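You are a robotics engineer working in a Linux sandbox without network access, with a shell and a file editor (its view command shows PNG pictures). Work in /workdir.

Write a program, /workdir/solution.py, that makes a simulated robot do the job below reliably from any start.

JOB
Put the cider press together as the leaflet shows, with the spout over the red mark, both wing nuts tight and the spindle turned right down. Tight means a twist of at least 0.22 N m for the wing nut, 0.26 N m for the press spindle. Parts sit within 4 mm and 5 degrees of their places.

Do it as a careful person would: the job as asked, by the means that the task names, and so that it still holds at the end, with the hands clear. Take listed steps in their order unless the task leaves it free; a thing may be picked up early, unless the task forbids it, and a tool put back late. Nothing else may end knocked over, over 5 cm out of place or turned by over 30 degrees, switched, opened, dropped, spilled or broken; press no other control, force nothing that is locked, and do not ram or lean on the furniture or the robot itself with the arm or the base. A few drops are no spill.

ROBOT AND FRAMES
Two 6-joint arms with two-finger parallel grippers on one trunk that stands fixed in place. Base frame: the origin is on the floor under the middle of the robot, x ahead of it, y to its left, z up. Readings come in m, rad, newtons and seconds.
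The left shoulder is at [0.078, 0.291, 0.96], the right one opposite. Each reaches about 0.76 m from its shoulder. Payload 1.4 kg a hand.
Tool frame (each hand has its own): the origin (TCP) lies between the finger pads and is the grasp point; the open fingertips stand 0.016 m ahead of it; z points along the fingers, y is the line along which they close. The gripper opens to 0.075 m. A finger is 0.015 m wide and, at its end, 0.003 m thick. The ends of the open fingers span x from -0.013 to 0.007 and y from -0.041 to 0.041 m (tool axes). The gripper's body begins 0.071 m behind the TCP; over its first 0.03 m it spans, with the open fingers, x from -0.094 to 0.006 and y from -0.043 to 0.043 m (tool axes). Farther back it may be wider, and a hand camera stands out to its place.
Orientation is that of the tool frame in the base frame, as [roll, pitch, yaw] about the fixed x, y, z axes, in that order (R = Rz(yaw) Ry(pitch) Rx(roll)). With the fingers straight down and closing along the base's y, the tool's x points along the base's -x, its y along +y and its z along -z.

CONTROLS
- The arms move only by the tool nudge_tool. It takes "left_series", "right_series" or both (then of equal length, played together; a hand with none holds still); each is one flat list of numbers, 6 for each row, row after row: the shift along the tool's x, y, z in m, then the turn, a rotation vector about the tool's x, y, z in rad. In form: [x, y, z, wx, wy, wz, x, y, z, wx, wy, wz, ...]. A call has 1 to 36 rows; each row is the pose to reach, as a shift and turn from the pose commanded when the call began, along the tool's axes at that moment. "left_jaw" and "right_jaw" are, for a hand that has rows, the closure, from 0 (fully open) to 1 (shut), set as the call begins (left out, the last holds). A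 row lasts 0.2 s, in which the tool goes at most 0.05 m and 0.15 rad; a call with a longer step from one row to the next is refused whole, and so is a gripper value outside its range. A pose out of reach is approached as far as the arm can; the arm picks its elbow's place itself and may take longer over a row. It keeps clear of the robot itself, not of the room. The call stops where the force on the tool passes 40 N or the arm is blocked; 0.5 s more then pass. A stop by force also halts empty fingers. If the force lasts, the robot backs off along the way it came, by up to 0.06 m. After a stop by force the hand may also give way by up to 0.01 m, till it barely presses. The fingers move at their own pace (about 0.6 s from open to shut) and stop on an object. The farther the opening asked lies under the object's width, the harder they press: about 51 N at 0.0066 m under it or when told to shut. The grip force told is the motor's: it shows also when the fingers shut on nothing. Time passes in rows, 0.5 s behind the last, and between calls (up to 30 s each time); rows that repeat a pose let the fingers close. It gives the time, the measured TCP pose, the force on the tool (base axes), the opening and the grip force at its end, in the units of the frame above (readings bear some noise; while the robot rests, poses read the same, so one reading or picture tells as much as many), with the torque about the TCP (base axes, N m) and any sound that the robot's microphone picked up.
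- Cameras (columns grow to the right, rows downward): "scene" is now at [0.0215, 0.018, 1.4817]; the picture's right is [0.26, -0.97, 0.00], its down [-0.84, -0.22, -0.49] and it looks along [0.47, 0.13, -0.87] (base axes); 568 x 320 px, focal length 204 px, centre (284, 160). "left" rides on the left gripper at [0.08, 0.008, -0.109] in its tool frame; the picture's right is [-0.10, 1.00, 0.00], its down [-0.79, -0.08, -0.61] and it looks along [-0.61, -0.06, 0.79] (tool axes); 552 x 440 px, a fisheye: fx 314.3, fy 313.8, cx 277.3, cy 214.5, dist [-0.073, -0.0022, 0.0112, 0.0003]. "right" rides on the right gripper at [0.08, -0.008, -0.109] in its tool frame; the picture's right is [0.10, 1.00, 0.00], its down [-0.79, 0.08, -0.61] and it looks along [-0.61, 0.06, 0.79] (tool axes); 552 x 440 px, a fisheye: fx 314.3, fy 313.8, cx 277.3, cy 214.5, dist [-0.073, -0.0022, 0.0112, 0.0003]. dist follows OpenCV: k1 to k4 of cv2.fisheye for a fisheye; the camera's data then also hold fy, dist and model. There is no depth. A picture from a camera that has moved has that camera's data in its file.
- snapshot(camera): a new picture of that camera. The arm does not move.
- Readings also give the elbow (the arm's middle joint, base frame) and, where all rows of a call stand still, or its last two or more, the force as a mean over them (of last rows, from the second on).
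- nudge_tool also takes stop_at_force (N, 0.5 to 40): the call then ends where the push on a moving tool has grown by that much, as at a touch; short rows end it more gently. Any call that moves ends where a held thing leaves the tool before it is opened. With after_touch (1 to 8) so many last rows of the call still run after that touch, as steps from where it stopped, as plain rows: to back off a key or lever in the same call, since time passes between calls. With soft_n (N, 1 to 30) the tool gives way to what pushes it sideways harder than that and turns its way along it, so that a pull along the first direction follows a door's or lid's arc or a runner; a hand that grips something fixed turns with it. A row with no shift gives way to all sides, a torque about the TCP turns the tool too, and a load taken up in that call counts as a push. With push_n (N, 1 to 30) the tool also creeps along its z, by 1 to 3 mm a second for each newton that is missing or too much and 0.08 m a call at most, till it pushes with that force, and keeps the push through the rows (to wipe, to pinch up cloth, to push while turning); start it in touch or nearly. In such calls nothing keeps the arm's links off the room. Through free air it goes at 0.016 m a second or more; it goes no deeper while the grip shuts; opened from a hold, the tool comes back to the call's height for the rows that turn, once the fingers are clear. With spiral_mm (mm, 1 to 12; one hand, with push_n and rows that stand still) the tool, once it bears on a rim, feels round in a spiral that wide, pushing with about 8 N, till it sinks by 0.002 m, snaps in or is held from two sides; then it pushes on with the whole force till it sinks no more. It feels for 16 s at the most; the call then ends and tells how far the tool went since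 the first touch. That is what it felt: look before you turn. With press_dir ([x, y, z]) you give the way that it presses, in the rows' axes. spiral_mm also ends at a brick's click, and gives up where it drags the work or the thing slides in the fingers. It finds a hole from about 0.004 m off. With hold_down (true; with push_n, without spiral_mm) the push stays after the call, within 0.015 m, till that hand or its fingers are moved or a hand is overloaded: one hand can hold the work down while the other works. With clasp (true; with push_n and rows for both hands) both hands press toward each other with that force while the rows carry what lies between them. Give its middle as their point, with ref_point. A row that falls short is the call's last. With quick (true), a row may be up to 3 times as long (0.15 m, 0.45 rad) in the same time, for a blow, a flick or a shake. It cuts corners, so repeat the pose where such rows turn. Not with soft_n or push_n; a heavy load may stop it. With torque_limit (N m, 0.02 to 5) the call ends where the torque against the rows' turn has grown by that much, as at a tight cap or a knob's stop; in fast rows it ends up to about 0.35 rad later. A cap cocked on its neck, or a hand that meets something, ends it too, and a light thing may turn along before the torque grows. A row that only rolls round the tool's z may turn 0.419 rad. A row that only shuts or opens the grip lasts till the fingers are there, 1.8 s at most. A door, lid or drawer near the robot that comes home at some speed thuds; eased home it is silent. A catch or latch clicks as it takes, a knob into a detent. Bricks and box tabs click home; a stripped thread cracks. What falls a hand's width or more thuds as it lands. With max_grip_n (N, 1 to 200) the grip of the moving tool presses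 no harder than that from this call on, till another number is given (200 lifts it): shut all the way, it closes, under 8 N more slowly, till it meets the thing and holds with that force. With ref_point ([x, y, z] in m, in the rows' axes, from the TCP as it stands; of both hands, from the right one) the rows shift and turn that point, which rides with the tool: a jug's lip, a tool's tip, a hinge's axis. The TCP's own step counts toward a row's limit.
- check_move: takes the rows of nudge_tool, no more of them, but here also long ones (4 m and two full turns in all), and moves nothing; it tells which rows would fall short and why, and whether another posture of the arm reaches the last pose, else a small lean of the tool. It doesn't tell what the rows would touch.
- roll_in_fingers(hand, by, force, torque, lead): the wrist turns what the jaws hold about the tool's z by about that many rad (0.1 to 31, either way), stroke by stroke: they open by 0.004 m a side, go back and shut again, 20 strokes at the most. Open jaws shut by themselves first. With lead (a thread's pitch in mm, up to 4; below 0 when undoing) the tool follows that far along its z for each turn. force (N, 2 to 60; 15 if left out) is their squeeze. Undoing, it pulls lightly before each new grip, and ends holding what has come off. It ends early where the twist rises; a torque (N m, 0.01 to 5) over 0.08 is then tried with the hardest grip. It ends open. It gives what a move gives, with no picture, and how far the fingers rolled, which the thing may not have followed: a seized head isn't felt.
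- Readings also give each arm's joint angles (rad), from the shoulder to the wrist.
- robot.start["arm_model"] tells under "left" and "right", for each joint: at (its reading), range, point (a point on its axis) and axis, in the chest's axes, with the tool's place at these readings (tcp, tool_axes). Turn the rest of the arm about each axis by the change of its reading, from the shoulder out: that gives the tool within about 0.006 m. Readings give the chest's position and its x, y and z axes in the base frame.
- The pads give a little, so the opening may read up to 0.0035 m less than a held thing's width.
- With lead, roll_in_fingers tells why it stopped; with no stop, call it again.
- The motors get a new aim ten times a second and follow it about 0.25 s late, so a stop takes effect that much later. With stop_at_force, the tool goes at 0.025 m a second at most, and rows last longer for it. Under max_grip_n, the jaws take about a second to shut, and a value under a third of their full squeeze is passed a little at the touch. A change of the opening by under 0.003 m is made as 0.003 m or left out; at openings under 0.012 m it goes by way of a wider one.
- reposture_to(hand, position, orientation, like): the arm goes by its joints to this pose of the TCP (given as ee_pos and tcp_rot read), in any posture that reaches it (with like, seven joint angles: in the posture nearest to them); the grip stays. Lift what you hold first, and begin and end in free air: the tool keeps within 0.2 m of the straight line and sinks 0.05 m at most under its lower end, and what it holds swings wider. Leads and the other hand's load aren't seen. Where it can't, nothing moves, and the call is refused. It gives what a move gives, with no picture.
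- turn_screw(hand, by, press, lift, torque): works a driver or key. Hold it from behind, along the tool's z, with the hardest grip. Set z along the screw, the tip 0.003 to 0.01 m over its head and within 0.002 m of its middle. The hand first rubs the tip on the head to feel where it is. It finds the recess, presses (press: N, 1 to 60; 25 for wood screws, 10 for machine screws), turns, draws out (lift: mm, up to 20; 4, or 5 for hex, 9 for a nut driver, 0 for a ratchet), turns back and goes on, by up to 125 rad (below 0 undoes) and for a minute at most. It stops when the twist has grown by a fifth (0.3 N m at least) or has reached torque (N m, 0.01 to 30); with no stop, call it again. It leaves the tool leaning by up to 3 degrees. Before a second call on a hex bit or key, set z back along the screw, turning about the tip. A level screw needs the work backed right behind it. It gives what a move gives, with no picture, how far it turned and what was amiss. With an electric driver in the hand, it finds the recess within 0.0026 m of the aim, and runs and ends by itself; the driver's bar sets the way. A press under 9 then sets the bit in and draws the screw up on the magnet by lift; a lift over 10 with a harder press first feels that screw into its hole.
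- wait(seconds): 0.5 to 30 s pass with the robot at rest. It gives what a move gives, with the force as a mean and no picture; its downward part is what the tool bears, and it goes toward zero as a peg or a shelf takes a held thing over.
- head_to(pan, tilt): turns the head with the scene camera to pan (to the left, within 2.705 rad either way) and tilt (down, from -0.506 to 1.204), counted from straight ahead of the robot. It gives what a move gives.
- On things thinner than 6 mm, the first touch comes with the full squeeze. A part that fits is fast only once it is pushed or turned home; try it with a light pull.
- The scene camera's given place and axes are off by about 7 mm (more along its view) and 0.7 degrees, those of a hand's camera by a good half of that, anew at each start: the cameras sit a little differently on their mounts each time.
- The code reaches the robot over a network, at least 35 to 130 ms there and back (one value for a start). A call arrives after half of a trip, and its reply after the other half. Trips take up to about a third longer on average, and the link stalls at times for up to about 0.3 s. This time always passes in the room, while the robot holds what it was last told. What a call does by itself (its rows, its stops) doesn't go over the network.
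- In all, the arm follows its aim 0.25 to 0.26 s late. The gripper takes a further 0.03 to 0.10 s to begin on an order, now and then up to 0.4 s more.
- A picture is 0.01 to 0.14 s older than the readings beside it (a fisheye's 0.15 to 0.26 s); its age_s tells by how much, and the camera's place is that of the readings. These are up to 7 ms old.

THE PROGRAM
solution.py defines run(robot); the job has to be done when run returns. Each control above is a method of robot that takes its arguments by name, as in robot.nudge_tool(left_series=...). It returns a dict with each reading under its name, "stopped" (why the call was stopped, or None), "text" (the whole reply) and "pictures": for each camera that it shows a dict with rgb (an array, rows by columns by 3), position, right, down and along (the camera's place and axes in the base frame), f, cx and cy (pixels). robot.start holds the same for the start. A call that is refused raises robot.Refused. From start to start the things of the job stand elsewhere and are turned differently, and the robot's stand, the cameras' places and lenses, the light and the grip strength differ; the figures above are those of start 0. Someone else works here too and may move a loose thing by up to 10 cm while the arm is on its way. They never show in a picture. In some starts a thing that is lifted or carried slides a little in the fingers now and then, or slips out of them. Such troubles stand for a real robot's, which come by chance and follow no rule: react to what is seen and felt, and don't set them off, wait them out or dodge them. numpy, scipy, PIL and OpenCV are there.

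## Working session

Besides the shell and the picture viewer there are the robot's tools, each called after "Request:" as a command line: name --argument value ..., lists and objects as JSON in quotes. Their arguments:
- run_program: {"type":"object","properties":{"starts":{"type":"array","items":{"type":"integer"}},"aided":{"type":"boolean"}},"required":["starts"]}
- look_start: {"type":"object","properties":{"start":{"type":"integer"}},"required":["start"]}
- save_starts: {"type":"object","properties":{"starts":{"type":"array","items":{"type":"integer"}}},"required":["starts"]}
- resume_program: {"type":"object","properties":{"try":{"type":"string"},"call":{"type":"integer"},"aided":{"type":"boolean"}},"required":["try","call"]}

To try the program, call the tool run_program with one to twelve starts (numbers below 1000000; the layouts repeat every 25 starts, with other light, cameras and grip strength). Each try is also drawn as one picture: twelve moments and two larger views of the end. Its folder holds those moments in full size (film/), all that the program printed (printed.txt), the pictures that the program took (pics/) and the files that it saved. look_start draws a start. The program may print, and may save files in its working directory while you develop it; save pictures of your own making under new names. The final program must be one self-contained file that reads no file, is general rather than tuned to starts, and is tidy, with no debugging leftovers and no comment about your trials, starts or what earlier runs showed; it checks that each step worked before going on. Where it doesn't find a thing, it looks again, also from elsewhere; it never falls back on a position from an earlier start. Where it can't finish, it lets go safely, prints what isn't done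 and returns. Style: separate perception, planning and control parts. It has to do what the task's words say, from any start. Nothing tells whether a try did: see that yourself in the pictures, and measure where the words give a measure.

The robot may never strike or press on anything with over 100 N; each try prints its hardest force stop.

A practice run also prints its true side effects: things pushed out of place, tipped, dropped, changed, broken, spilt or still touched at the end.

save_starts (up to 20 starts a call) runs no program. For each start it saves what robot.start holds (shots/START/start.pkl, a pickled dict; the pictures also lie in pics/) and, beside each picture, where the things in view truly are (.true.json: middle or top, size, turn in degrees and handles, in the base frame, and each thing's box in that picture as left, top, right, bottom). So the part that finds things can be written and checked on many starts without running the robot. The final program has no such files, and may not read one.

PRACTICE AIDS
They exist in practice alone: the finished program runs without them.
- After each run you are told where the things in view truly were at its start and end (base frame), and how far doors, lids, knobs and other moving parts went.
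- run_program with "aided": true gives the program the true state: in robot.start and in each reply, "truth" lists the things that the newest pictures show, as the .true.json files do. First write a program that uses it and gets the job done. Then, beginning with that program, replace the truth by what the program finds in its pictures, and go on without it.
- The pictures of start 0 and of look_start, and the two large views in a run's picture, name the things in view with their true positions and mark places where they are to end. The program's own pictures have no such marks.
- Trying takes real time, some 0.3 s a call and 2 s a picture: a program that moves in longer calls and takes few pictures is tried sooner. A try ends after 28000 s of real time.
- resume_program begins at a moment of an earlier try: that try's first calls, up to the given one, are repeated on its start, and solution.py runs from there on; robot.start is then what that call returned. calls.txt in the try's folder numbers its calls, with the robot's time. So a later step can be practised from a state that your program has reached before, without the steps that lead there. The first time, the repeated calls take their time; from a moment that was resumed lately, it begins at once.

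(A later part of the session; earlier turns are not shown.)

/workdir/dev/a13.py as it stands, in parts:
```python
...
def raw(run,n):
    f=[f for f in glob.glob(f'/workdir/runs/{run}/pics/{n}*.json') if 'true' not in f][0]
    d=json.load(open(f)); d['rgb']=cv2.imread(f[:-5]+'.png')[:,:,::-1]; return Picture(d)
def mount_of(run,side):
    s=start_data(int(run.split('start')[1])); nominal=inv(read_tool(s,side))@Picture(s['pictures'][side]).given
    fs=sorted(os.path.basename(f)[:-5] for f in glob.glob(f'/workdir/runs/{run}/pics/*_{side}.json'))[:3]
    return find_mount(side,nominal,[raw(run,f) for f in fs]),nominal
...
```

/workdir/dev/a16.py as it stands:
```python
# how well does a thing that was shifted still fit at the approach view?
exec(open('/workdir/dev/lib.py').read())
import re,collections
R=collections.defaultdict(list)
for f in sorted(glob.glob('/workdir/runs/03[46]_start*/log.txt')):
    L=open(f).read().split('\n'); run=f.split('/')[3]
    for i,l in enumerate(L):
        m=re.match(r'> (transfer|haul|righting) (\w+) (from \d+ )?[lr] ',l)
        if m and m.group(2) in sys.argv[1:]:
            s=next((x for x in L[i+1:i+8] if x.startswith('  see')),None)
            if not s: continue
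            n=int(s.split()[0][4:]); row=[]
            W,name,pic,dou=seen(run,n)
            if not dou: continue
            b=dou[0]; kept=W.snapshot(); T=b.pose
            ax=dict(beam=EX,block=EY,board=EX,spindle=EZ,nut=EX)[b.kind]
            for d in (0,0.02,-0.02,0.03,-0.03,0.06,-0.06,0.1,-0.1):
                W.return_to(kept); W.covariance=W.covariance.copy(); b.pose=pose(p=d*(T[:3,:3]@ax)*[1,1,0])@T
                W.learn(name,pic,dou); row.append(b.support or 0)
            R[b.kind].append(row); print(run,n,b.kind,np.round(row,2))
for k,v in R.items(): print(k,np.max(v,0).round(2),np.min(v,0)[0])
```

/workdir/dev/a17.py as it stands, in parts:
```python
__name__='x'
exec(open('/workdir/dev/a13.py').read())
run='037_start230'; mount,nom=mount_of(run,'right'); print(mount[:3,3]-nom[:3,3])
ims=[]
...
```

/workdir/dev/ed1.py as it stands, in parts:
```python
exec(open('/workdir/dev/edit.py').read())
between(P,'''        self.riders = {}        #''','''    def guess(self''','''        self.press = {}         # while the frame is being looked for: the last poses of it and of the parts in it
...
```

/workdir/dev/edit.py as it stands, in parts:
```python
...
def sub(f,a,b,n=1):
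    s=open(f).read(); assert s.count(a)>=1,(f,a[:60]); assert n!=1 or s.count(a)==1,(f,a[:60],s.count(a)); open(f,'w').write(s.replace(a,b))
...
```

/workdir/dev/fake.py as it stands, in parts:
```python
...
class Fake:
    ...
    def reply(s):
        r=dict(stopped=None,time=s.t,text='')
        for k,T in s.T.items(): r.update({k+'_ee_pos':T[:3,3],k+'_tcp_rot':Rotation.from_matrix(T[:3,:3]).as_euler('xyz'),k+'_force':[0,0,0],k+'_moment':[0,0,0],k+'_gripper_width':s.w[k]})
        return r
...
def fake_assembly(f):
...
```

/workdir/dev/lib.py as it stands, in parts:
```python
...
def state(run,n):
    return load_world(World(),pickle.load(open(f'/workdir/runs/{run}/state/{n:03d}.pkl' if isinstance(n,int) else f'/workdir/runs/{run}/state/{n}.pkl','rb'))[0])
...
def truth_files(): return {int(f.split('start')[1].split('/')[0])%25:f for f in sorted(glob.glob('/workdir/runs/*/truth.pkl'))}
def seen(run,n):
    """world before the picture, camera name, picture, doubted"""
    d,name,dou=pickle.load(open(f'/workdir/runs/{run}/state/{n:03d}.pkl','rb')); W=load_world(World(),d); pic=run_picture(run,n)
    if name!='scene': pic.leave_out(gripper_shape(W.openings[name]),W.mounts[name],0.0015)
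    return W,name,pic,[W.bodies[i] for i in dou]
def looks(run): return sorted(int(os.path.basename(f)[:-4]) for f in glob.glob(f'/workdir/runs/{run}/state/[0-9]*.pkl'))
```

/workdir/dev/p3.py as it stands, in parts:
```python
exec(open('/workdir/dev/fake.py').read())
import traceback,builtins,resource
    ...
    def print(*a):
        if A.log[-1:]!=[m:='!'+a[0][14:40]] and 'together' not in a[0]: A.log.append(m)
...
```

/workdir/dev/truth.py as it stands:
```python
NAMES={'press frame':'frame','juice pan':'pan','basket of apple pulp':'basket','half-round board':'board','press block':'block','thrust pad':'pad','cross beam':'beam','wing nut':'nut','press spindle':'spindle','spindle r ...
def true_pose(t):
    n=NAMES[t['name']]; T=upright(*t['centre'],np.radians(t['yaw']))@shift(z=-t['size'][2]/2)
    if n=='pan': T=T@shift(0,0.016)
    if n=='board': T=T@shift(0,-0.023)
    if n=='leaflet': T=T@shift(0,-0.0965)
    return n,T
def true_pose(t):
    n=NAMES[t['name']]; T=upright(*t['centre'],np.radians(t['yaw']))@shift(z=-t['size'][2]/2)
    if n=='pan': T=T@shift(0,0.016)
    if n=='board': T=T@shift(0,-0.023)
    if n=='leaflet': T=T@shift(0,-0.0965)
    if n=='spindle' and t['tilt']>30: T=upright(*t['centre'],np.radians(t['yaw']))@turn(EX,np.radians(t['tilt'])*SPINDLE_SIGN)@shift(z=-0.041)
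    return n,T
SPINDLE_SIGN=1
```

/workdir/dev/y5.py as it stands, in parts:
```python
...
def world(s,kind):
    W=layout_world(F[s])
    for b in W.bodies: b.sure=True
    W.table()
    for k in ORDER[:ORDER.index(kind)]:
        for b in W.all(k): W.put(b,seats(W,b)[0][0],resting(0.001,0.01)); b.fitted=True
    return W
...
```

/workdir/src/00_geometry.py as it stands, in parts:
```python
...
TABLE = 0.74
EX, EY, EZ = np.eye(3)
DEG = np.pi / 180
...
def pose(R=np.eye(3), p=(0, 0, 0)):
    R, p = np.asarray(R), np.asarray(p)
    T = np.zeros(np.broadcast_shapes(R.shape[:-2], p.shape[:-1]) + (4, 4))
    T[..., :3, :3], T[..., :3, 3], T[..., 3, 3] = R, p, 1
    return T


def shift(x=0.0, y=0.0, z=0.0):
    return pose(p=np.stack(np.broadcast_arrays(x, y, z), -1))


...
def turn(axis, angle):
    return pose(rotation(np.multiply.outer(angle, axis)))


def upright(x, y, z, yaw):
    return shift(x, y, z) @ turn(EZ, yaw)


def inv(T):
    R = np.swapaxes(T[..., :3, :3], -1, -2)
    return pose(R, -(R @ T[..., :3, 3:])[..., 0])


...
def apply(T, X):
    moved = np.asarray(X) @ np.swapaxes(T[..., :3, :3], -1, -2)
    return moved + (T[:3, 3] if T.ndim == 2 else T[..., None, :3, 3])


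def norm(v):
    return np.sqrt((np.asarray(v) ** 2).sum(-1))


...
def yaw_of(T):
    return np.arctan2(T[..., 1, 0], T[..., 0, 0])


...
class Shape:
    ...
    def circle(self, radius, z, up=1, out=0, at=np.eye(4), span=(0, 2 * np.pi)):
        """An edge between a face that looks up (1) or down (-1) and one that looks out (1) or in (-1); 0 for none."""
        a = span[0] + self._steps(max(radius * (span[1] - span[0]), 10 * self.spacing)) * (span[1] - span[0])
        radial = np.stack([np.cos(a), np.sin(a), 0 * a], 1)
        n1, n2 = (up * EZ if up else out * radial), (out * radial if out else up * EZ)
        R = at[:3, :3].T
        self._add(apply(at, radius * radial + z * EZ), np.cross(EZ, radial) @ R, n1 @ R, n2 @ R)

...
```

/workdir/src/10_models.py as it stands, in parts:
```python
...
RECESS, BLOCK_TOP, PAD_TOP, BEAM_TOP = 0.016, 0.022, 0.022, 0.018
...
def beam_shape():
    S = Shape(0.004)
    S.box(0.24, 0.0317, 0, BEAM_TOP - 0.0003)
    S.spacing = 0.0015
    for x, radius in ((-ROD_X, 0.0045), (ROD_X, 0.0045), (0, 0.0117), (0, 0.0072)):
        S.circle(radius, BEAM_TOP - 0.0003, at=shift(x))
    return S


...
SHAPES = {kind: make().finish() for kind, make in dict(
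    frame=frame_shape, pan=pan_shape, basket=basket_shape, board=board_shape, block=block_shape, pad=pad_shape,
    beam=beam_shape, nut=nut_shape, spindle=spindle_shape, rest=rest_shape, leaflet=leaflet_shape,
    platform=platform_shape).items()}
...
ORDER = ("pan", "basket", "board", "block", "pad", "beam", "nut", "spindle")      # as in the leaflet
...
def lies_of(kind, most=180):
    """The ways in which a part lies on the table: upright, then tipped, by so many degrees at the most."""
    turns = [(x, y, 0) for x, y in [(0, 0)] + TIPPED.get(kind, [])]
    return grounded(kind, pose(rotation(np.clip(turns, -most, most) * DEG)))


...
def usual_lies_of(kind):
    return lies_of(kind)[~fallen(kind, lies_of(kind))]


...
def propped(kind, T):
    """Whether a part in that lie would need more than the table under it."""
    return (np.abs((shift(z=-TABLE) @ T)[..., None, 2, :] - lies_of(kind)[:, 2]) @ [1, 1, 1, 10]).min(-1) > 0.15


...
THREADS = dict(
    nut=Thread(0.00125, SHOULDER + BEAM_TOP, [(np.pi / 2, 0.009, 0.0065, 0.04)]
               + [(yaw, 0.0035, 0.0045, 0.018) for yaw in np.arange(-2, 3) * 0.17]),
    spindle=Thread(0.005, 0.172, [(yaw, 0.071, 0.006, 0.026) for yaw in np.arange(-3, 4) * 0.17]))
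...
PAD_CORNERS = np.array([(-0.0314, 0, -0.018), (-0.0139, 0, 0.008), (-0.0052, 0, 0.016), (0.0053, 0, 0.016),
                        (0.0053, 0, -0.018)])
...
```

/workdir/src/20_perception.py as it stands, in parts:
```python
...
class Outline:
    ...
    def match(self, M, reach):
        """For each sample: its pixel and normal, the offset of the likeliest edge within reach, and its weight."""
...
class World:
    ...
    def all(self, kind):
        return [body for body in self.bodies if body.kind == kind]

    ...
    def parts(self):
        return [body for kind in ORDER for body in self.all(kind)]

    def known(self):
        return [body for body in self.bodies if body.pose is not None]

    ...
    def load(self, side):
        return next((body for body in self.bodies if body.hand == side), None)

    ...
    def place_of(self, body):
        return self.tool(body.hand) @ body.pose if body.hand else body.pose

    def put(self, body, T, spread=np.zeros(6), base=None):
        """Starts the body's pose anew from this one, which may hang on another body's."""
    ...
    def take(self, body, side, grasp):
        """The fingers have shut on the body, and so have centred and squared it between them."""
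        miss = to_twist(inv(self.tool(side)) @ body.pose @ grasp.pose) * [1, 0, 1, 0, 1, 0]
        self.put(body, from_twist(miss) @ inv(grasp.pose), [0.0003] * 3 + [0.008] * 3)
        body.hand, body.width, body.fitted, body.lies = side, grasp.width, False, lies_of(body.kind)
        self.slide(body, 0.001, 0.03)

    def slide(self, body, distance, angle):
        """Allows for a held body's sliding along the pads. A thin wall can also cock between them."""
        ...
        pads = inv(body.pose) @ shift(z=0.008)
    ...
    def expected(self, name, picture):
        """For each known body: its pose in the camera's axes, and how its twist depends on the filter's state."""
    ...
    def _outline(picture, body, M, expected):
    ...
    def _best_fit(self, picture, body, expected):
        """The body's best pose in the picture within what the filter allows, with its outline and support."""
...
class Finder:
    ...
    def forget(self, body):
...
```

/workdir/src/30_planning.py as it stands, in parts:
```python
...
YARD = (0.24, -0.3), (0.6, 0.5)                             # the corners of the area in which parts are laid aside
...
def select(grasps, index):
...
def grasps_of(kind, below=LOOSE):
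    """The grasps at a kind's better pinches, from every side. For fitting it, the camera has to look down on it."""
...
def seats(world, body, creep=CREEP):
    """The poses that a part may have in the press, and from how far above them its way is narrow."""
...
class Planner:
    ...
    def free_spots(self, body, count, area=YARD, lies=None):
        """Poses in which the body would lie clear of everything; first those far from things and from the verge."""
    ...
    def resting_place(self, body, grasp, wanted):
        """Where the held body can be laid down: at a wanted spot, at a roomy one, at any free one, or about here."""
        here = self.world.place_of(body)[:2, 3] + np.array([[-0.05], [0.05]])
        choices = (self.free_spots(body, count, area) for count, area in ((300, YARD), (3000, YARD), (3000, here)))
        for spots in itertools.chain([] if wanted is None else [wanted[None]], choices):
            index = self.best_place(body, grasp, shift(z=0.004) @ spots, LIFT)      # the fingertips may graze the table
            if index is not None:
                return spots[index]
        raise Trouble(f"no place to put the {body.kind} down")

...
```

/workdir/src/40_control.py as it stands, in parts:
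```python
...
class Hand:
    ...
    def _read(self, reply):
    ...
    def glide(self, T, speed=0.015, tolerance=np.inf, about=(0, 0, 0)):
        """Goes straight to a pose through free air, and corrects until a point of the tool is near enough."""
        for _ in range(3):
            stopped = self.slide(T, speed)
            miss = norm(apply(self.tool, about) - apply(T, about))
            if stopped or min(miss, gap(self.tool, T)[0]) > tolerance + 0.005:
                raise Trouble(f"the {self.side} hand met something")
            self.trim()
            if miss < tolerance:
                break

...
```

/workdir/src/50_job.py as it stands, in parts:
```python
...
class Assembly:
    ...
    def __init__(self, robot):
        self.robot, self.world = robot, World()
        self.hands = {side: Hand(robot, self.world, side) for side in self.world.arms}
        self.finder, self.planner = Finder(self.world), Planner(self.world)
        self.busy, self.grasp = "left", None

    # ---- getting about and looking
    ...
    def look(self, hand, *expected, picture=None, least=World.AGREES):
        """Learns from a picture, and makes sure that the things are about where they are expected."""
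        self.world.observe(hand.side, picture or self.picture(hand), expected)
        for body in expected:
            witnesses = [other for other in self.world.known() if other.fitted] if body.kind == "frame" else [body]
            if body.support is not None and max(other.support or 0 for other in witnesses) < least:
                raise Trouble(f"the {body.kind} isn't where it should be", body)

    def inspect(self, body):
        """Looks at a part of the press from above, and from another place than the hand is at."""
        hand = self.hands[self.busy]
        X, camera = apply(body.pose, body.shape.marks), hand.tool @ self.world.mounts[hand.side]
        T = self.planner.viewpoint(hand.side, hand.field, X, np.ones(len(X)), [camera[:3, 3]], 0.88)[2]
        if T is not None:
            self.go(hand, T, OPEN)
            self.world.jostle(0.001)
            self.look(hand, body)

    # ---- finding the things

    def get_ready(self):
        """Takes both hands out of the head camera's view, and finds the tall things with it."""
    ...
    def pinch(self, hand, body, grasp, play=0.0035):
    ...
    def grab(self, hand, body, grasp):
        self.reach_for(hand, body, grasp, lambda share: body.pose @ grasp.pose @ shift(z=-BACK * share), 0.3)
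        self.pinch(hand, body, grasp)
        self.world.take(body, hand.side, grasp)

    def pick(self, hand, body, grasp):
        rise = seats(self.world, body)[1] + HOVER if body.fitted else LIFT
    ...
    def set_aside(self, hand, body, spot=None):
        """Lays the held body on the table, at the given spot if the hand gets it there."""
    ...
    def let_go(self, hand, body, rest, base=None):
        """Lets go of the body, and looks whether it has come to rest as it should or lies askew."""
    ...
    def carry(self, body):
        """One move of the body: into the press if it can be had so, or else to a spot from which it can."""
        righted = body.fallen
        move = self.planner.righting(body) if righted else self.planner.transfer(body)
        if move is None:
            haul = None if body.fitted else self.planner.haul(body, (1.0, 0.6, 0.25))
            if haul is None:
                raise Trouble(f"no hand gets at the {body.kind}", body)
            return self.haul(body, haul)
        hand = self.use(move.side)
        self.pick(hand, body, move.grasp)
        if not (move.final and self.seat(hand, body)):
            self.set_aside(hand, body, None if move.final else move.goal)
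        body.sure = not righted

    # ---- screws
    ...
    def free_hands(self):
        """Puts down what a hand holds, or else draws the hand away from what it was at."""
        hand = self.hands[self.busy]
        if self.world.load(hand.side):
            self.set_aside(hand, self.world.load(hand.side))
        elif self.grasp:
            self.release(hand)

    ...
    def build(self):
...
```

View /workdir/view/a.png

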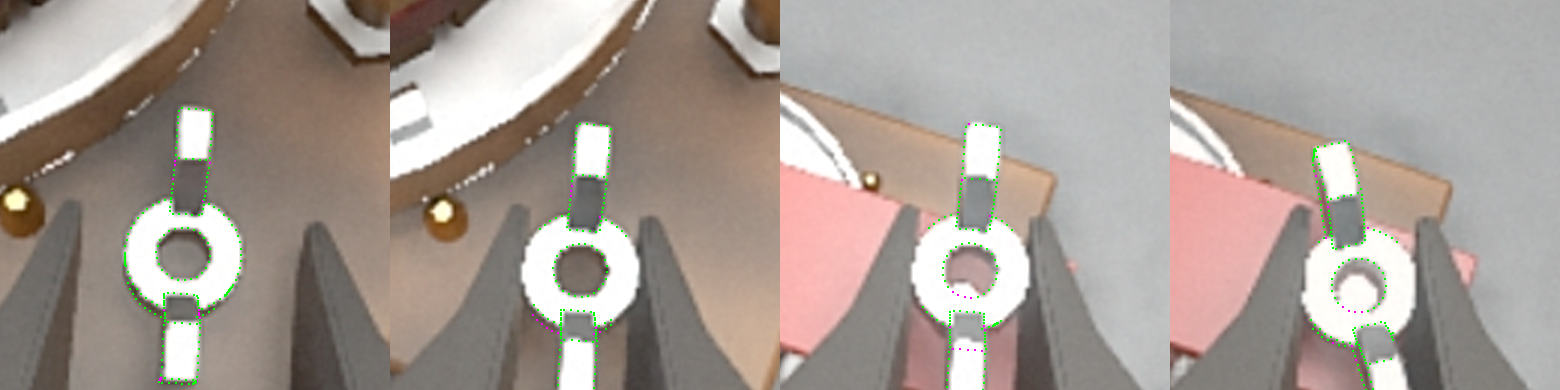

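```bash
cd /workdir && cat dev/fake.py; cat dev/p8.py; cat par.sh
```

```text
"""kinematic stand-in: perfect perception, no physics"""
exec(open('/workdir/dev/lib.py').read())
class Fake:
    Refused=RuntimeError
    def __init__(s):
        s.start=start_data(0); s.T={k:read_tool(s.start,k) for k in ('left','right')}; s.w={'left':OPEN,'right':OPEN}; s.t=0; s.n=0; s.looks=0; s.width=0
    def reply(s):
        r=dict(stopped=None,time=s.t,text='')
        for k,T in s.T.items(): r.update({k+'_ee_pos':T[:3,3],k+'_tcp_rot':Rotation.from_matrix(T[:3,:3]).as_euler('xyz'),k+'_force':[0,0,0],k+'_moment':[0,0,0],k+'_gripper_width':s.w[k]})
        return r
    def nudge_tool(s,**k):
        side='left' if 'left_series' in k else 'right'; rows=np.array(k[side+'_series']).reshape(-1,6); assert len(rows)<=36
        P=s.T[side]@from_twist(np.vstack([np.zeros(6),rows])); d,a=gap(P[:-1],P[1:]); assert d.max()<0.05 and a.max()<0.15,(d.max(),a.max())
        m=Kinematics(side).ideal_joints(P)[1].min(); assert m>-0.001,m
        s.T[side]=P[-1]; s.t+=0.2*len(rows)+0.6; s.n+=1
        if side+'_jaw' in k: s.w[side]=max(OPEN*(1-k[side+'_jaw']),s.width if k[side+'_jaw']==1 else 0)
        return s.reply()
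def fake_assembly(f):
    r=Fake(); A=Assembly(r); W=A.world
    for t in pickle.load(open(f,'rb')):
        n,T=true_pose(t); b=[b for b in W.all(n) if b.pose is None][0]; W.put(b,T,resting(0.001,0.01)); b.sure=True
    W.table()
    for side,h in A.hands.items():
        r.T[side]=h.arm.overhead(0.22,0.5*h.arm.sign,1.06); h._read(r.reply()); h.aim=h.reading; W.mounts[side]=h.nominal_mount
    def observe(*d):
        r.looks+=1
        for b in W.known(): b.support=0.8
    W.observe=W.learn=observe; W.doubt=lambda *a:0; A.picture=lambda h:1
    pinch,pick,twist=A.pinch,A.pick,A.twist; A.log=[]; A.strokes=0
    def p(hand,body,grasp,*a): r.width=grasp.width; return pinch(hand,body,grasp,*a)
    def q(hand,body,grasp,*a): A.log.append(hand.side[0]+f'{180-tilt_of(body.pose@grasp.pose)/DEG:.0f}'); return pick(hand,body,grasp,*a)
    def t(hand,body,*a): A.strokes+=1; return twist(hand,body,*a)[0], W.place_of(body)[2,3]-TABLE<THREADS[body.kind].home+0.0005
    def h(body,hl):
        D=hl.way[-1]; m=apply(body.pose,body.shape.middle); A.log.append(f"H{hl.side[0]}{body.kind[:2]}w{hl.grasp.width*1e3:.0f}c{hl.grasp.cost:.1f}{'^' if hl.way[1,2,3]>0.01 else '_'}{norm(apply(D,m)-m)*100:.0f}/{yaw_of(D)/DEG:.0f} "); return haul(body,hl)
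    haul=A.haul; A.pinch,A.pick,A.twist,A.haul=p,q,t,h; W.choose=lambda n,p,b,poses,sp,base=None: W.put(b,poses[0],sp,base)
    return A
src=open('/workdir/dev/p3.py').read()
head,rest=src.split('\n',1); exec(head)
if 'NOCOL' in os.environ: Route._column=lambda s,end:[s.ends[end:end+1]]
ST=[]; _find=Route.find
def find(s):
    t=time.time()
    try: p=_find(s)
    except Trouble: ST.append((0,0,time.time()-t,0)); raise
    ST.append((s.berth,s._lack(p,0.016).max(),time.time()-t,len(p))); return p
Route.find=find
exec(rest)
ST=np.array(ST); builtins.print({b:int((ST[:,0]==b).sum()) for b in (0.016,0.01,0.006,0)},'lack',(np.sort(ST[:,1])[-8:]*1e3).round(1),'time',ST[:,2].sum().round(),'len',ST[:,3].sum())
#!/bin/bash
# runs a dev script twice (arg 0 and 1) in parallel
export OMP_NUM_THREADS=1 OPENBLAS_NUM_THREADS=1; cd /workdir
timeout 570 python3 $1 0 "${@:2}" > /tmp/a0 2>&1 & timeout 570 python3 $1 1 "${@:2}" > /tmp/a1 2>&1; wait; cat /tmp/a0 /tmp/a1
```

```bash
cd /workdir && cat dev/p3.py; cat > dev/a18.py <<'E'
exec(open('/workdir/dev/fake.py').read())
__name__='x'
exec(open('/workdir/dev/a13.py').read().split('\n',1)[1])
run='037_start230'; mount,nom=mount_of(run,'right')
A=fake_assembly(truth_files()[5]); W=A.world; r=A.robot
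for b in W.parts()[:7]: W.put(b,seats(W,b)[0][0]); b.fitted=True
n1,b=W.all('nut'); P=seats(W,n1)[0]; W.put(n1,P[P[:,0,3].argmin()]); n1.fitted=True
h=A.hands['right']; r.T['right']=raw(run,'593').given@inv(nom); r.w['right']=0.017; h._read(r.reply()); h.aim=h.reading; A.busy='right'
G=grasps_of('nut'); g=select(G,np.flatnonzero(G.width<0.02)[0]); A.grasp=g
for z in (0.953,0.956):
  for tl in (0,0.1,-0.1):
    T=upright(0.501,0.091,z,yaw_of(h.tool))@turn(EY,tl); W.put(b,inv(h.tool)@T); b.hand='right'; b.width=0.018
    print(apply(inv(b.pose),PAD_CORNERS)[:,2].min())
    t=time.time()
    try: print(A.planner.resting_place(b,g,None)[:3,3],time.time()-t)
    except Trouble as e: print(e,time.time()-t)
E
python dev/a18.py; grep -n "def tipped" -A4 src/00_geometry.py
```

```text
exec(open('/workdir/dev/fake.py').read())
import traceback,builtins,resource
F=truth_files(); args=sys.argv[2:]; screws='s' in args; only=[a for a in args if a.isalpha() and a!='s']
for k in ([int(a) for a in args if a.isdigit()] or sorted(F))[int(sys.argv[1])::2]:
    A=fake_assembly(F[k]); W=A.world; t=time.time(); out=[]; A.get_ready=lambda:0; A.survey=lambda *a:0
    def print(*a):
        if A.log[-1:]!=[m:='!'+a[0][14:40]] and 'together' not in a[0]: A.log.append(m)
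    if not screws: A.screw_down=lambda b:True
    keep=A.keep_at
    def keep_at(task,b,n):
        A.log.clear(); t1=time.time(); A.strokes=0
        try:
            if only and b.kind not in only and task==A.fit: raise Trouble('skip')
            keep(task,b,n)
        except Exception as e:
            if not isinstance(e,Trouble): traceback.print_exc(limit=-3)
            A.log.append('X'); W.put(b,seats(W,b)[0][0],resting(0.001,0.01)); b.fitted=True
            for h in A.hands.values(): A.robot.T[h.side]=h.arm.overhead(0.22,0.5*h.arm.sign,1.06); h._read(A.robot.reply()); h.aim=h.reading
        if (not only or b.kind in only) and task in (A.fit,A.fetch): out.append((b.kind[:3] if task==A.fit else 'early')+' '+''.join(A.log)+(f'+{A.strokes}' if A.strokes>1 else '')+(f'({time.time()-t1:.0f}s)' if time.time()-t1>8 else ''))
    A.keep_at=keep_at; A.build()
    builtins.print(k,'|'.join(out),f'{time.time()-t:.0f}s sim {A.robot.t:.0f}s',flush=True)
builtins.print("rss",resource.getrusage(0).ru_maxrss//1024)
0.003532003713296688
no place to put the nut down 1.3295400142669678
0.002663075949164515
no place to put the nut down 1.3265347480773926
0.0042478768383107796
no place to put the nut down 1.2957088947296143
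0.0005320037132967026
no place to put the nut down 1.3386001586914062
-0.00032193654666955174
no place to put the nut down 1.3268728256225586
0.0012628643424767265
no place to put the nut down 1.336268663406372
105:def tipped(T):
106-    return tilt_of(T) > 0.5
107-
108-
109-def between(A, B, share):
```

```bash
cd /workdir && for f in runs/029_*/log.txt runs/03[0146]_*/log.txt; do grep -B3 -A0 "PRINT Trying again: the .* isn't where" $f | grep -E "see#.*\*0\.([012]|3[0-3])" | sed "s|^|$(echo $f | cut -c6-17)|" | grep -oE "^[0-9]+_start[0-9]+|see#[0-9]+|[a-z]+\*0\.[0-9]+" | tr '\n' ' ' | sed 's/ \(0[23][0-9]_\)/\n\1/g'; echo; done | grep .
```

```text
(no output)
```

```bash
cd /workdir && for f in runs/029_*/log.txt runs/03[0146]_*/log.txt; do grep -E "see#.*\*0\.([012]|3[0-2])" $f | grep -oE "see#[0-9]+|[a-z]+\*0\.[0-9]+" | tr '\n' ' ' | sed "s|^|$(echo $f | cut -c6-17) |"; echo; done | grep .; echo; echo large in-hand corrections; for f in runs/029_*/log.txt runs/03[0146]_*/log.txt; do grep -oE "see#[0-9]+|[a-z]+\*0\.[0-9]+\([0-9.]+mm,[0-9.]+\)" $f | awk -F'[(,)]' '/see/{s=$0;next} {if ($2+0>5||$3+0>9) printf "%s %s  ", s,$0}' | sed "s|^|$(echo $f | cut -c6-17) |"; echo; done | grep .
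```

```text
large in-hand corrections
029_start152 see#202 boa*0.71(5.4mm,1.6)  see#242 blo*0.67(5.2mm,0.4)  
029_start157 see#77 bas*0.58(5.7mm,4.1)  
029_start159 see#36 pan*0.51(5.2mm,4.3)  
029_start162 see#37 pan*0.56(6.5mm,1.2)  see#241 nut*0.72(5.6mm,0.9)  
029_start168 see#98 bas*0.54(8.4mm,0.9)  
029_start169 see#44 pan*0.52(5.9mm,4.4)  see#61 pan*0.54(6.6mm,5.0)  see#796 spi*0.47(6.2mm,0.8)  
029_start171 see#121 boa*0.58(11.7mm,0.5)  
030_start151 see#220 nut*0.57(6.0mm,0.9)  
030_start160 see#47 pan*0.64(5.9mm,4.9)  see#49 pan*0.55(13.6mm,1.1)  see#242 pad*0.77(10.6mm,1.8)  
030_start161 see#267 boa*0.63(6.2mm,0.8)  
030_start167 see#43 pan*0.57(9.5mm,0.7)  see#105 pan*0.60(5.2mm,4.0)  see#248 blo*0.79(10.0mm,1.3)  see#314 nut*0.62(11.3mm,1.2)  see#316 nut*0.50(10.5mm,2.1)  
030_start170 see#443 nut*0.34(5.1mm,0.4)  
030_start172 see#43 pan*0.59(5.6mm,4.6)  
030_start173 see#41 pan*0.42(18.7mm,9.5)  
031_start175 see#384 nut*0.76(10.0mm,0.5)  
031_start179 see#33 pan*0.58(6.3mm,4.2)  see#286 bea*0.57(6.7mm,0.2)  
031_start180 see#67 bas*0.58(5.5mm,0.7)  see#101 boa*0.67(5.3mm,0.2)  
031_start190 see#32 pan*0.59(5.3mm,4.6)  
031_start197 see#46 pan*0.59(5.6mm,4.9)  see#62 pan*0.59(5.4mm,4.8)  
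031_start198 see#33 pan*0.57(6.2mm,5.2)  see#188 blo*0.76(12.0mm,1.5)  
034_start207 see#41 pan*0.62(6.6mm,2.7)  
034_start209 see#36 pan*0.55(5.1mm,4.4)  see#158 pan*0.52(5.8mm,3.9)  
034_start211 see#139 boa*0.71(15.9mm,4.0)  
034_start212 see#82 pan*0.57(5.7mm,4.7)  
034_start213 see#40 pan*0.48(6.8mm,5.1)  see#43 pan*0.58(5.1mm,0.5)  
034_start217 see#416 nut*0.63(12.7mm,1.5)  see#418 nut*0.54(12.2mm,1.9)  see#887 spi*0.61(5.5mm,4.4)  
034_start218 see#311 blo*0.72(6.2mm,1.2)  
034_start219 see#36 pan*0.60(5.4mm,3.5)  
036_start220 see#364 nut*0.39(6.0mm,0.4)  
036_start221 see#606 nut*0.50(11.0mm,4.2)  
036_start223 see#35 pan*0.56(6.1mm,1.0)  see#222 blo*0.78(11.7mm,1.2)  
036_start224 see#33 pan*0.51(7.8mm,5.2)  see#183 blo*0.86(5.2mm,2.5)  
036_start234 see#32 pan*0.52(6.2mm,4.5)  see#214 blo*0.60(8.8mm,3.6)  
036_start241 see#62 pan*0.54(10.8mm,1.8)  see#278 bea*0.83(6.1mm,0.7)  see#326 nut*0.62(5.3mm,0.4)  
036_start242 see#203 blo*0.82(8.2mm,1.5)  
```

```bash
cd /workdir && cat > dev/a19.py <<'E'
# nut starts: camera elevation against what followed
exec(open('/workdir/dev/lib.py').read())
import re
rows=[]
for f in sorted(glob.glob('/workdir/runs/03[0146]_start*/log.txt')+glob.glob('/workdir/runs/029_start*/log.txt')):
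    L=open(f).read().split('\n'); run=f.split('/')[3]
    for i,l in enumerate(L):
        if re.match(r'> transfer nut .*final True',l):
            ev=''; n=None; last=None; ss=''
            for x in L[i+1:]:
                if x.startswith('  see'): last=int(x.split()[0][4:])
                if x.startswith('> line_up'): ev+='l'; n=n or last
                if x.startswith('> centred'): ev+='C' if 'True' in x else 'c'
                if x.startswith('> twist'): ev+='t'
                if x.startswith('PRINT'): ev+='!'
                if x.startswith('> see_screw'): ev+='S'; ss=x[12:]; break
                if x.startswith(('> transfer','> keep')): break
            if n:
                W=state(run,n); b=next((b for b in W.bodies if b.hand),None)
                e=apply(inv(b.pose),W.mounts[b.hand][:3,3]); rows.append((np.arcsin(e[2]/norm(e))/DEG,round(b.width*1e3),ev,run,ss))
rows.sort()
print(len(rows),np.percentile([r[0] for r in rows],[0,10,25,50,75,100]))
for r in rows:
    if r[0]<35 or r[2]!='lCtCS': print(f'{r[0]:.0f}',*r[1:])
import collections; print(collections.Counter(r[1] for r in rows))
E
python dev/a19.py
```

```text
98 [14.215 18.659 29.532 37.2   45.467 86.935]
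14 40 lCtCS 031_start183 [-102.2   -0.2  207.2] yaw -70 tilt 0.2 TRUE [-102    0  207] yaw -70 tilt 0 
14 40 lCtCS 031_start190 [-101.8   -0.2  207.8] yaw 105 tilt 0.1 TRUE [-102    0  207] yaw -74 tilt 0 
15 40 ltS 029_start169 [101.6  -0.2 208.8] yaw -178 tilt 0.2 TRUE [102  -1 207] yaw 1 tilt 0 
15 40 lCtCS 031_start180 [101.6  -0.6 208.4] yaw 175 tilt 0.2 TRUE [102   0 207] yaw 176 tilt 0 
15 40 lCtCS 034_start218 [-102.    -0.4  207.7] yaw -159 tilt 0.1 TRUE [-102    1  207] yaw -160 tilt 0 
16 40 lCtCS 034_start219 [101.6   0.1 208.5] yaw 3 tilt 0.1 TRUE [101   0 207] yaw 4 tilt 0 
16 40 lCtCS 030_start151 [-101.9    0.4  207.4] yaw 100 tilt 0.1 TRUE [-102    1  207] yaw 100 tilt 0 
16 40 lCtCS 031_start186 [101.7   0.1 207.7] yaw -21 tilt 0.2 TRUE [102   0 207] yaw -21 tilt 0 
18 40 ltS 029_start168 [-101.7   -0.2  208.7] yaw -158 tilt 0.2 TRUE [-102    0  207] yaw -159 tilt 0 
18 40 lCtCS 036_start226 [-102.2    0.1  207.6] yaw -79 tilt 0.2 TRUE [-102    0  207] yaw 101 tilt 0 
19 40 lCtCS 030_start155 [101.9   0.  208.1] yaw 111 tilt 0.2 TRUE [102   0 207] yaw -69 tilt 0 
20 40 lCtCS 031_start179 [102.1  -0.  207.3] yaw 74 tilt 0.2 TRUE [102   0 207] yaw -104 tilt 0 
22 40 ltS 029_start169 [-102.3    0.5  208.3] yaw 110 tilt 0.1 TRUE [-102    0  207] yaw -70 tilt 0 
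22 40 lCtCS 034_start219 [-102.3    0.4  207.6] yaw -64 tilt 0.2 TRUE [-102   -1  207] yaw -63 tilt 0 
23 40 lCtCS 030_start151 [101.8   0.  207.8] yaw -163 tilt 0.0 TRUE [102  -1 207] yaw 16 tilt 0 
24 40 lCtCS 030_start165 [101.4   0.1 208.2] yaw -164 tilt 0.0 TRUE [102   0 207] yaw 15 tilt 0 
24 40 lCtCS 031_start190 [102.   -0.8 207.9] yaw -157 tilt 0.1 TRUE [102   0 207] yaw 21 tilt 0 
24 40 lCtCS 036_start226 [101.7  -0.2 208.2] yaw 20 tilt 0.1 TRUE [102   0 207] yaw 21 tilt 0 
25 40 lCtCS 030_start166 [101.6   0.4 208. ] yaw 5 tilt 0.1 TRUE [101   1 207] yaw -174 tilt 0 
25 40 lCtCS 034_start203 [102.1   0.1 207. ] yaw 118 tilt 0.1 TRUE [101   0 207] yaw 118 tilt 0 
25 40 lCtCS 036_start241 [101.2   0.4 207.9] yaw -163 tilt 0.1 TRUE [102  -1 207] yaw 17 tilt 0 
26 40 lCtCS 034_start211 [101.8   0.3 207.3] yaw -11 tilt 0.2 TRUE [102  -1 207] yaw 169 tilt 0 
27 40 ltS 029_start159 [101.5  -0.1 208. ] yaw 14 tilt 0.1 TRUE [101   0 207] yaw -165 tilt 0 
29 40 lCtCS 034_start212 [101.5   0.4 208.2] yaw 174 tilt 0.0 TRUE [102   0 207] yaw -4 tilt 0 
29 40 ltS 029_start163 [102.2   0.2 207.7] yaw 122 tilt 0.1 TRUE [102   0 207] yaw -58 tilt 0 
30 40 lCtCS 031_start198 [-101.9   -0.1  207.6] yaw -80 tilt 0.1 TRUE [-101    0  207] yaw -80 tilt 0 
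30 40 ltS 029_start152 [101.6   0.  208.2] yaw 180 tilt 0.2 TRUE [102   0 207] yaw 180 tilt 0 
30 40 lCCS 036_start223 [102.3   0.1 208.2] yaw -135 tilt 0.1 TRUE [102   0 207] yaw -134 tilt 0 
30 40 lCtCS 031_start198 [102.    0.2 207.6] yaw -173 tilt 0.1 TRUE [101   0 207] yaw 7 tilt 0 
30 40 lCtCS 030_start161 [101.9  -0.  208.1] yaw -15 tilt 0.1 TRUE [102   0 207] yaw 165 tilt 0 
30 40 lCtCS 034_start213 [102.    0.5 207.8] yaw 121 tilt 0.1 TRUE [102   0 207] yaw -59 tilt 0 
31 40 lCtCS 030_start173 [101.9  -0.3 208.1] yaw -173 tilt 0.2 TRUE [102   0 207] yaw 8 tilt 0 
31 40 lCtCS 031_start181 [-101.7   -0.2  207.2] yaw -170 tilt 0.0 TRUE [-101   -1  207] yaw 11 tilt 0 
31 40 lCtCS 034_start202 [101.7  -0.  208.2] yaw 179 tilt 0.1 TRUE [102   0 207] yaw 180 tilt 0 
31 40 lCtCS 034_start209 [101.5   0.1 207.7] yaw -16 tilt 0.0 TRUE [102   0 207] yaw 165 tilt 0 
31 40 lCtCS 036_start221 [-101.6   -0.4  208.4] yaw 85 tilt 0.2 TRUE [-102    0  207] yaw 86 tilt 0 
31 40 lCtCS 031_start197 [101.4   0.2 207.7] yaw 3 tilt 0.1 TRUE [102  -1 207] yaw 3 tilt 0 
31 40 lCCS 036_start234 [101.9  -0.7 208.1] yaw 42 tilt 0.1 TRUE [102  -1 207] yaw -138 tilt 0 
31 40 ltS 029_start153 [102.3   0.1 206.9] yaw -73 tilt 0.1 TRUE [101  -1 207] yaw 106 tilt 0 
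32 40 lCtCS 034_start217 [101.8  -0.2 208. ] yaw -164 tilt 0.2 TRUE [102   0 207] yaw -163 tilt 0 
33 40 lCtCS 030_start167 [101.8   0.  207.1] yaw -170 tilt 0.1 TRUE [102   0 207] yaw -170 tilt 0 
33 40 lCtCS 036_start236 [101.6  -0.4 207.5] yaw -5 tilt 0.1 TRUE [102   0 207] yaw 176 tilt 0 
34 40 lCtCS 031_start175 [-101.9   -0.4  207.8] yaw 116 tilt 0.1 TRUE [-102   -1  207] yaw -64 tilt 0 
37 40 ltS 029_start171 [101.6  -0.2 207.2] yaw 171 tilt 0.1 TRUE [102   0 207] yaw -9 tilt 0 
38 40 ltS 029_start168 [101.8   0.  207.1] yaw 151 tilt 0.2 TRUE [102   0 207] yaw 150 tilt 0 
38 40 ltS 029_start171 [-102.1    0.   207.7] yaw 86 tilt 0.1 TRUE [-102   -1  207] yaw -94 tilt 0 
44 40 ltS 029_start174 [102.1  -0.1 207. ] yaw -131 tilt 0.1 TRUE [102   0 207] yaw 50 tilt 0 
45 40 ltS 029_start152 [-102.1   -0.3  208. ] yaw 120 tilt 0.2 TRUE [-102    1  207] yaw -60 tilt 0 
45 40 ltS 029_start157 [-102.3    0.   207.5] yaw 86 tilt 0.1 TRUE [-102    0  207] yaw 86 tilt 0 
45 40 ltS 029_start162 [-101.9   -0.   208.1] yaw 96 tilt 0.0 TRUE [-102   -1  207] yaw -84 tilt 0 
47 40 ltS 029_start153 [-101.9    0.2  207.6] yaw -104 tilt 0.1 TRUE [-102    1  207] yaw -104 tilt 0 
54 40 ltS 029_start159 [-102.1   -0.3  207.2] yaw -115 tilt 0.2 TRUE [-102    0  207] yaw -115 tilt 0 
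65 18 ltS 029_start174 [-102.2   -0.4  207.3] yaw 155 tilt 0.1 TRUE [-102    0  207] yaw 155 tilt 0 
70 40 lCCS 036_start241 [-102.4   -0.   208.3] yaw -121 tilt 0.2 TRUE [-102    0  207] yaw -120 tilt 0 
71 40 lS 029_start163 [-102.5    0.1  207.6] yaw 44 tilt 0.1 TRUE [-102    0  207] yaw -136 tilt 0 
71 40 lCCS 030_start161 [-102.1    0.   208.5] yaw 60 tilt 0.1 TRUE [-102    0  207] yaw 60 tilt 0 
72 40 lS 029_start162 [101.8   0.3 208.4] yaw -15 tilt 0.1 TRUE [102   0 207] yaw 165 tilt 0 
72 40 lCCS 034_start213 [-102.3    0.2  207.6] yaw -135 tilt 0.1 TRUE [-102    1  207] yaw -136 tilt 0 
85 40 lCCS 036_start235 [101.8   0.3 207.5] yaw -75 tilt 0.1 TRUE [102   0 207] yaw 105 tilt 0 
86 40 lclCCS 036_start242 [101.7   0.3 207.7] yaw 104 tilt 0.2 TRUE [102   0 207] yaw -78 tilt 0 
86 40 lCCS 034_start207 [101.5   0.2 207.5] yaw 108 tilt 0.1 TRUE [102  -1 207] yaw -74 tilt 0 
87 40 lCCS 030_start160 [101.8   0.2 207.4] yaw -78 tilt 0.1 TRUE [102   0 207] yaw 105 tilt 0 
87 40 lS 029_start157 [101.6   0.2 207.6] yaw -77 tilt 0.1 TRUE [102  -1 207] yaw -75 tilt 0 
Counter({40: 96, 18: 2})
```

```bash
cd /workdir
cat > dev/a20.py <<'E'
# the beam's telltale in all stored pictures
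exec(open('/workdir/dev/lib.py').read())
SHAPES['beam'].telltale=(0,0,BEAM_TOP)
V=[]
for f in sorted(glob.glob('/workdir/runs/03[46]_start*/log.txt'))[int(sys.argv[1])::2]:
    run=f.split('/')[3]; N=looks(run)
    for n,m in zip(N,N[1:]):
        try: W,name,pic,dou=seen(run,n)
        except Exception as e: continue
        b=W['beam']
        if b.pose is None or name=='scene' or b.hand not in (None,name): continue
        ex=W.expected(name,pic)
        if W._outline(pic,b,ex[b][0],ex).telltale is None: continue
        if b not in dou and n%3: continue
        SHAPES['beam'].telltale=None
        M,o,s=W._best_fit(pic,b,ex)
        SHAPES['beam'].telltale=(0,0,BEAM_TOP); o=W._outline(pic,b,M,ex)
        if s and s>0.33 and o.telltale is not None: V.append((o.match(M,3)[3][o.telltale].mean(),s,run,n,b in dou,norm(M[:3,3])))
V.sort(); print(len(V),np.percentile([v[0] for v in V],[1,5,25,50]))
for v in V[:8]: print(np.round(v[:2],2),*v[2:5],round(v[5],2))
E
./par.sh dev/a20.py
```

```text
389 [0.649 0.811 0.908 0.942]
[0.45 0.69] 036_start241 489 False 0.24
[0.48 0.6 ] 036_start241 423 False 0.25
[0.56 0.57] 036_start241 264 True 0.18
[0.64 0.63] 036_start235 432 False 0.24
[0.65 0.66] 036_start220 141 False 0.36
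[0.7 0.6] 036_start241 342 False 0.24
[0.7  0.62] 036_start241 357 False 0.24
[0.71 0.69] 036_start235 264 False 0.24
426 [0.826 0.869 0.92  0.956]
[0.56 0.61] 036_start221 12 False 0.47
[0.78 0.71] 036_start234 286 True 0.18
[0.81 0.73] 036_start221 387 False 0.24
[0.81 0.62] 036_start234 480 False 0.25
[0.83 0.77] 036_start236 228 False 0.36
[0.83 0.85] 036_start224 207 False 0.36
[0.83 0.67] 034_start212 483 False 0.25
[0.84 0.8 ] 036_start236 285 False 0.36
```

```bash
cd /workdir && cat dev/edit.py; python - <<'E'
exec(open('/workdir/dev/edit.py').read())
sub(M,"""        S.circle(radius, BEAM_TOP - 0.0003, at=shift(x))
""","""        S.circle(radius, BEAM_TOP - 0.0003, at=shift(x))
    S.telltale = (0, 0, BEAM_TOP)
""")
E
grep -n telltale src/00_geometry.py; python dev/a16.py beam | tail -32
```

```text
import re
def sub(f,a,b,n=1):
    s=open(f).read(); assert s.count(a)>=1,(f,a[:60]); assert n!=1 or s.count(a)==1,(f,a[:60],s.count(a)); open(f,'w').write(s.replace(a,b))
def between(f,a,b,new):
    s=open(f).read(); i=s.index(a); j=s.index(b,i) if b else len(s); open(f,'w').write(s[:i]+new+s[j:])
G,M,P,L,C,J=['/workdir/src/'+n for n in ('00_geometry.py','10_models.py','20_perception.py','30_planning.py','40_control.py','50_job.py')]
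132:        self.telltale = None                    # the middle of a small feature that alone shows which way it faces
034_start202 273 beam [0.82 0.82 0.83 0.   0.47 0.   0.   0.   0.34]
034_start203 244 beam [0.84 0.85 0.83 0.   0.   0.   0.   0.66 0.  ]
034_start207 243 beam [0.86 0.86 0.87 0.   0.   0.   0.   0.67 0.  ]
034_start209 358 beam [0.86 0.86 0.86 0.   0.   0.   0.   0.   0.66]
034_start211 316 beam [0.89 0.88 0.88 0.   0.   0.   0.   0.33 0.  ]
034_start212 315 beam [0.91 0.91 0.9  0.   0.   0.   0.   0.36 0.68]
034_start213 228 beam [0.87 0.86 0.86 0.   0.   0.   0.   0.   0.64]
034_start217 372 beam [0.91 0.91 0.91 0.   0.   0.   0.   0.   0.35]
034_start218 369 beam [0.86 0.86 0.86 0.   0.   0.   0.   0.32 0.  ]
034_start219 271 beam [0.79 0.72 0.74 0.   0.47 0.   0.   0.   0.31]
034_start219 285 beam [0.86 0.84 0.83 0.   0.   0.   0.   0.   0.31]
034_start219 300 beam [0.91 0.9  0.91 0.   0.   0.   0.   0.32 0.  ]
034_start219 371 beam [0.89 0.89 0.89 0.   0.88 0.   0.   0.35 0.56]
036_start220 193 beam [0.87 0.87 0.87 0.   0.   0.   0.   0.66 0.55]
036_start220 206 beam [0.86 0.86 0.85 0.   0.   0.   0.   0.66 0.46]
036_start221 250 beam [0.75 0.74 0.75 0.53 0.53 0.   0.   0.   0.38]
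036_start221 306 beam [0.8  0.8  0.81 0.   0.51 0.   0.   0.3  0.  ]
036_start223 260 beam [0.91 0.91 0.91 0.   0.91 0.   0.   0.33 0.  ]
036_start224 240 beam [0.88 0.88 0.88 0.   0.   0.   0.   0.   0.  ]
036_start226 249 beam [0.88 0.87 0.87 0.   0.   0.   0.   0.   0.58]
036_start234 245 beam [0.85 0.85 0.85 0.   0.   0.   0.   0.66 0.  ]
036_start234 261 beam [0.83 0.82 0.82 0.   0.51 0.   0.   0.   0.35]
036_start234 288 beam [0.84 0.   0.83 0.   0.   0.   0.   0.59 0.63]
036_start235 216 beam [0.89 0.89 0.89 0.   0.   0.   0.   0.37 0.  ]
036_start236 332 beam [0.82 0.8  0.83 0.   0.8  0.   0.   0.32 0.  ]
036_start241 264 beam [0.71 0.85 0.   0.74 0.   0.32 0.   0.29 0.  ]
036_start241 268 beam [0.9  0.9  0.9  0.   0.89 0.   0.   0.33 0.  ]
036_start241 287 beam [0.91 0.91 0.91 0.   0.   0.   0.   0.   0.  ]
036_start242 247 beam [0.91 0.91 0.91 0.9  0.   0.   0.   0.62 0.34]
beam [0.91 0.91 0.91 0.9  0.91 0.32 0.   0.67 0.68] 0.7114398414754892
```

```bash
cd /workdir && python - <<'E'
exec(open('/workdir/dev/edit.py').read())
sub(G,"# the middle of a small feature that alone shows which way it faces","# the middle of a small feature without which a fit may be false")
sub(L,'''        """Where the held body can be laid down: at a wanted spot, at a roomy one, at any free one, or about here."""
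        here = self.world.place_of(body)[:2, 3] + np.array([[-0.05], [0.05]])
        choices = (self.free_spots(body, count, area) for count, area in ((300, YARD), (3000, YARD), (3000, here)))
''','''        """Where the held body can be let go: at a wanted spot, a roomy one, any free one, about here, or over one."""
        here = self.world.place_of(body)[:2, 3] + np.array([[-0.05], [0.05]])
        choices = (shift(z=height) @ self.free_spots(body, count, area)
                   for height in (0, 0.016, 0.035) for count, area in ((300, YARD), (3000, YARD), (3000, here)))
''')
sub(J,'''        self.busy, self.grasp = "left", None
''','''        self.busy, self.grasp, self.source = "left", None, None     # the source is where the held part lay
''')
sub(J,'''        self.pinch(hand, body, grasp)
        self.world.take(body, hand.side, grasp)
''','''        self.pinch(hand, body, grasp)
        self.source = None if body.fitted else body.pose
        self.world.take(body, hand.side, grasp)
''')
sub(J,'''        self.look(hand, body)
        hand.glide(shift(z=0.004) @ spot @ inv(body.pose), 0.008)
        hand.slide(shift(z=-0.0015) @ spot @ inv(body.pose), 0.005)
        self.let_go(hand, body, spot)
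''','''        self.look(hand, body, least=0)
        hand.glide(shift(z=0.004) @ spot @ inv(body.pose), 0.008)
        hand.slide(shift(z=-0.0015) @ spot @ inv(body.pose), 0.005)
        self.let_go(hand, body, spot)
        body.sure &= not propped(body.kind, spot)
''')
sub(J,"        body.sure = not righted\n","        body.sure &= not righted\n")
sub(J,'''        """Puts down what a hand holds, or else draws the hand away from what it was at."""''','''        """Puts back what a hand holds, or else draws the hand away from what it was at."""''')
sub(J,"            self.set_aside(hand, self.world.load(hand.side))\n","            self.set_aside(hand, self.world.load(hand.side), self.source)\n")
E
sed -n 1,40p src/00_geometry.py
```

```text
"""Puts the cider press together: pan, basket, boards, block, pad, beam, wing nuts and spindle.

geometry, models    poses; the shapes of the parts, of the gripper and of the arms
perception          fits the shapes to the pictures; one filter holds all poses and the faults of arms and cameras
planning            grasps, relays and hauls for parts that lie badly, screw strokes, free ways
control             the arms and the grippers
the job             the leaflet's steps, each checked, and taken up again after a trouble
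"""

import contextlib
import functools
import itertools
from collections import namedtuple

import cv2
import numpy as np
from scipy.spatial import ConvexHull, cKDTree
from scipy.spatial.transform import Rotation

TABLE = 0.74
EX, EY, EZ = np.eye(3)
DEG = np.pi / 180


class Trouble(Exception):
    """A step didn't work out. The things named with it are no longer where they were thought to be."""

    def __init__(self, what, *lost, tries=1):
        super().__init__(what)
        self.lost, self.tries = lost, tries     # a grave trouble counts as several tries


# ======================================================================== geometry
# Poses are 4 x 4 matrices; all helpers also take stacks of them.

def pose(R=np.eye(3), p=(0, 0, 0)):
    R, p = np.asarray(R), np.asarray(p)
    T = np.zeros(np.broadcast_shapes(R.shape[:-2], p.shape[:-1]) + (4, 4))
    T[..., :3, :3], T[..., :3, 3], T[..., 3, 3] = R, p, 1
    return T
```

```bash
cd /workdir && cat > dev/p10.py <<'E'
"""fault injection in the kinematic stand-in: looks fail, moves stop, loads slide and slip"""
exec(open('/workdir/dev/fake.py').read())
import traceback,builtins,collections
F=truth_files(); args=sys.argv[2:]; seed=int(os.environ.get('SEED',0))
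for k in [int(a) for a in args][int(sys.argv[1])::2]:
    A=fake_assembly(F[k]); W=A.world; r=A.robot; t=time.time(); A.get_ready=lambda:0; rng=np.random.default_rng(k+100*seed); out=[]
    def print(*a): out.append(a[0].replace('Trying again: ','').replace("isn't where it should be","?").replace('the ',''))
    true={}; forget=A.finder.forget
    def fg(b):
        for o in W.known(): true[o]=o.pose,o.fitted
        forget(b)
    A.finder.forget=fg
    def survey(*a):
        for b in W.bodies:
            if b.pose is None:
                T,fit=true[b]; W.put(b,T); b.sure=True
        for b in W.bodies:
            if not b.fitted and b.kind in ORDER and propped(b.kind,b.pose) and not (b.kind=='spindle' and b.pose[2,3]<TABLE+0.01):
                W.put(b,A.planner.free_spots(b,1,lies=lies_of(b.kind) if b.kind in('nut','board','pad') else usual_lies_of(b.kind))[0])
            b.sure=True
    A.survey=survey
    def observe(name,pic,dou=()):
        for b in W.known(): b.support=0.8
        for b in dou:
            if rng.random()<0.03: b.support=0.1
            if b.hand and rng.random()<0.06: b.pose=shift(rng.normal(0,0.004),0,rng.normal(0,0.003))@turn(EY,rng.normal(0,0.1))@b.pose
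    W.observe=W.learn=observe
    nudge=r.nudge_tool
    def nt(**kw):
        side='left' if 'left_series' in kw else 'right'; u=rng.random()
        if u<0.008 or (u<0.012 and W.load(side)):
            rows=np.array(kw[side+'_series']).reshape(-1,6); kw[side+'_series']=rows[:rng.integers(len(rows))+1].ravel()
            rep=nudge(**kw); rep['stopped']='force' if u<0.008 else 'it left the tool'; return rep
        return nudge(**kw)
    r.nudge_tool=nt
    for kind in THREADS: THREADS[kind]=THREADS[kind]._replace(pitch=dict(nut=0.005,spindle=0.015)[kind])
    try: A.build()
    except Exception: out.append(traceback.format_exc(limit=-4))
    builtins.print(k,f'{time.time()-t:.0f}s',' | '.join(f'{n}x '*(n>1)+m[:300] for m,n in ((m,len(list(g))) for m,g in itertools.groupby(out))).replace('arm was stopped on its way: force','stop').replace('hand met something','met').replace('slipped out of fingers','slip').replace('The press is put together, and both nuts and spindle are tight.','OK').replace('.',''),flush=True)
E
./par.sh dev/p10.py 0 1 2 3 4 5 6 7
```

```text
0 37s left stop | board ? | board slip | right met | nut ? | OK
2 56s basket ? | 2x board ? | nut ? | left stop | OK
4 46s board slip | left met | beam ? | OK
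6 42s basket ? | spindle ? | OK
1 39s left stop | beam ? | OK
3 48s left met | 3x board ? | spindle ? | OK
5 54s pan ? | right met | 2x board ? | 2x nut ? | left met | OK
7 53s basket ? | 3x board ? | OK
```

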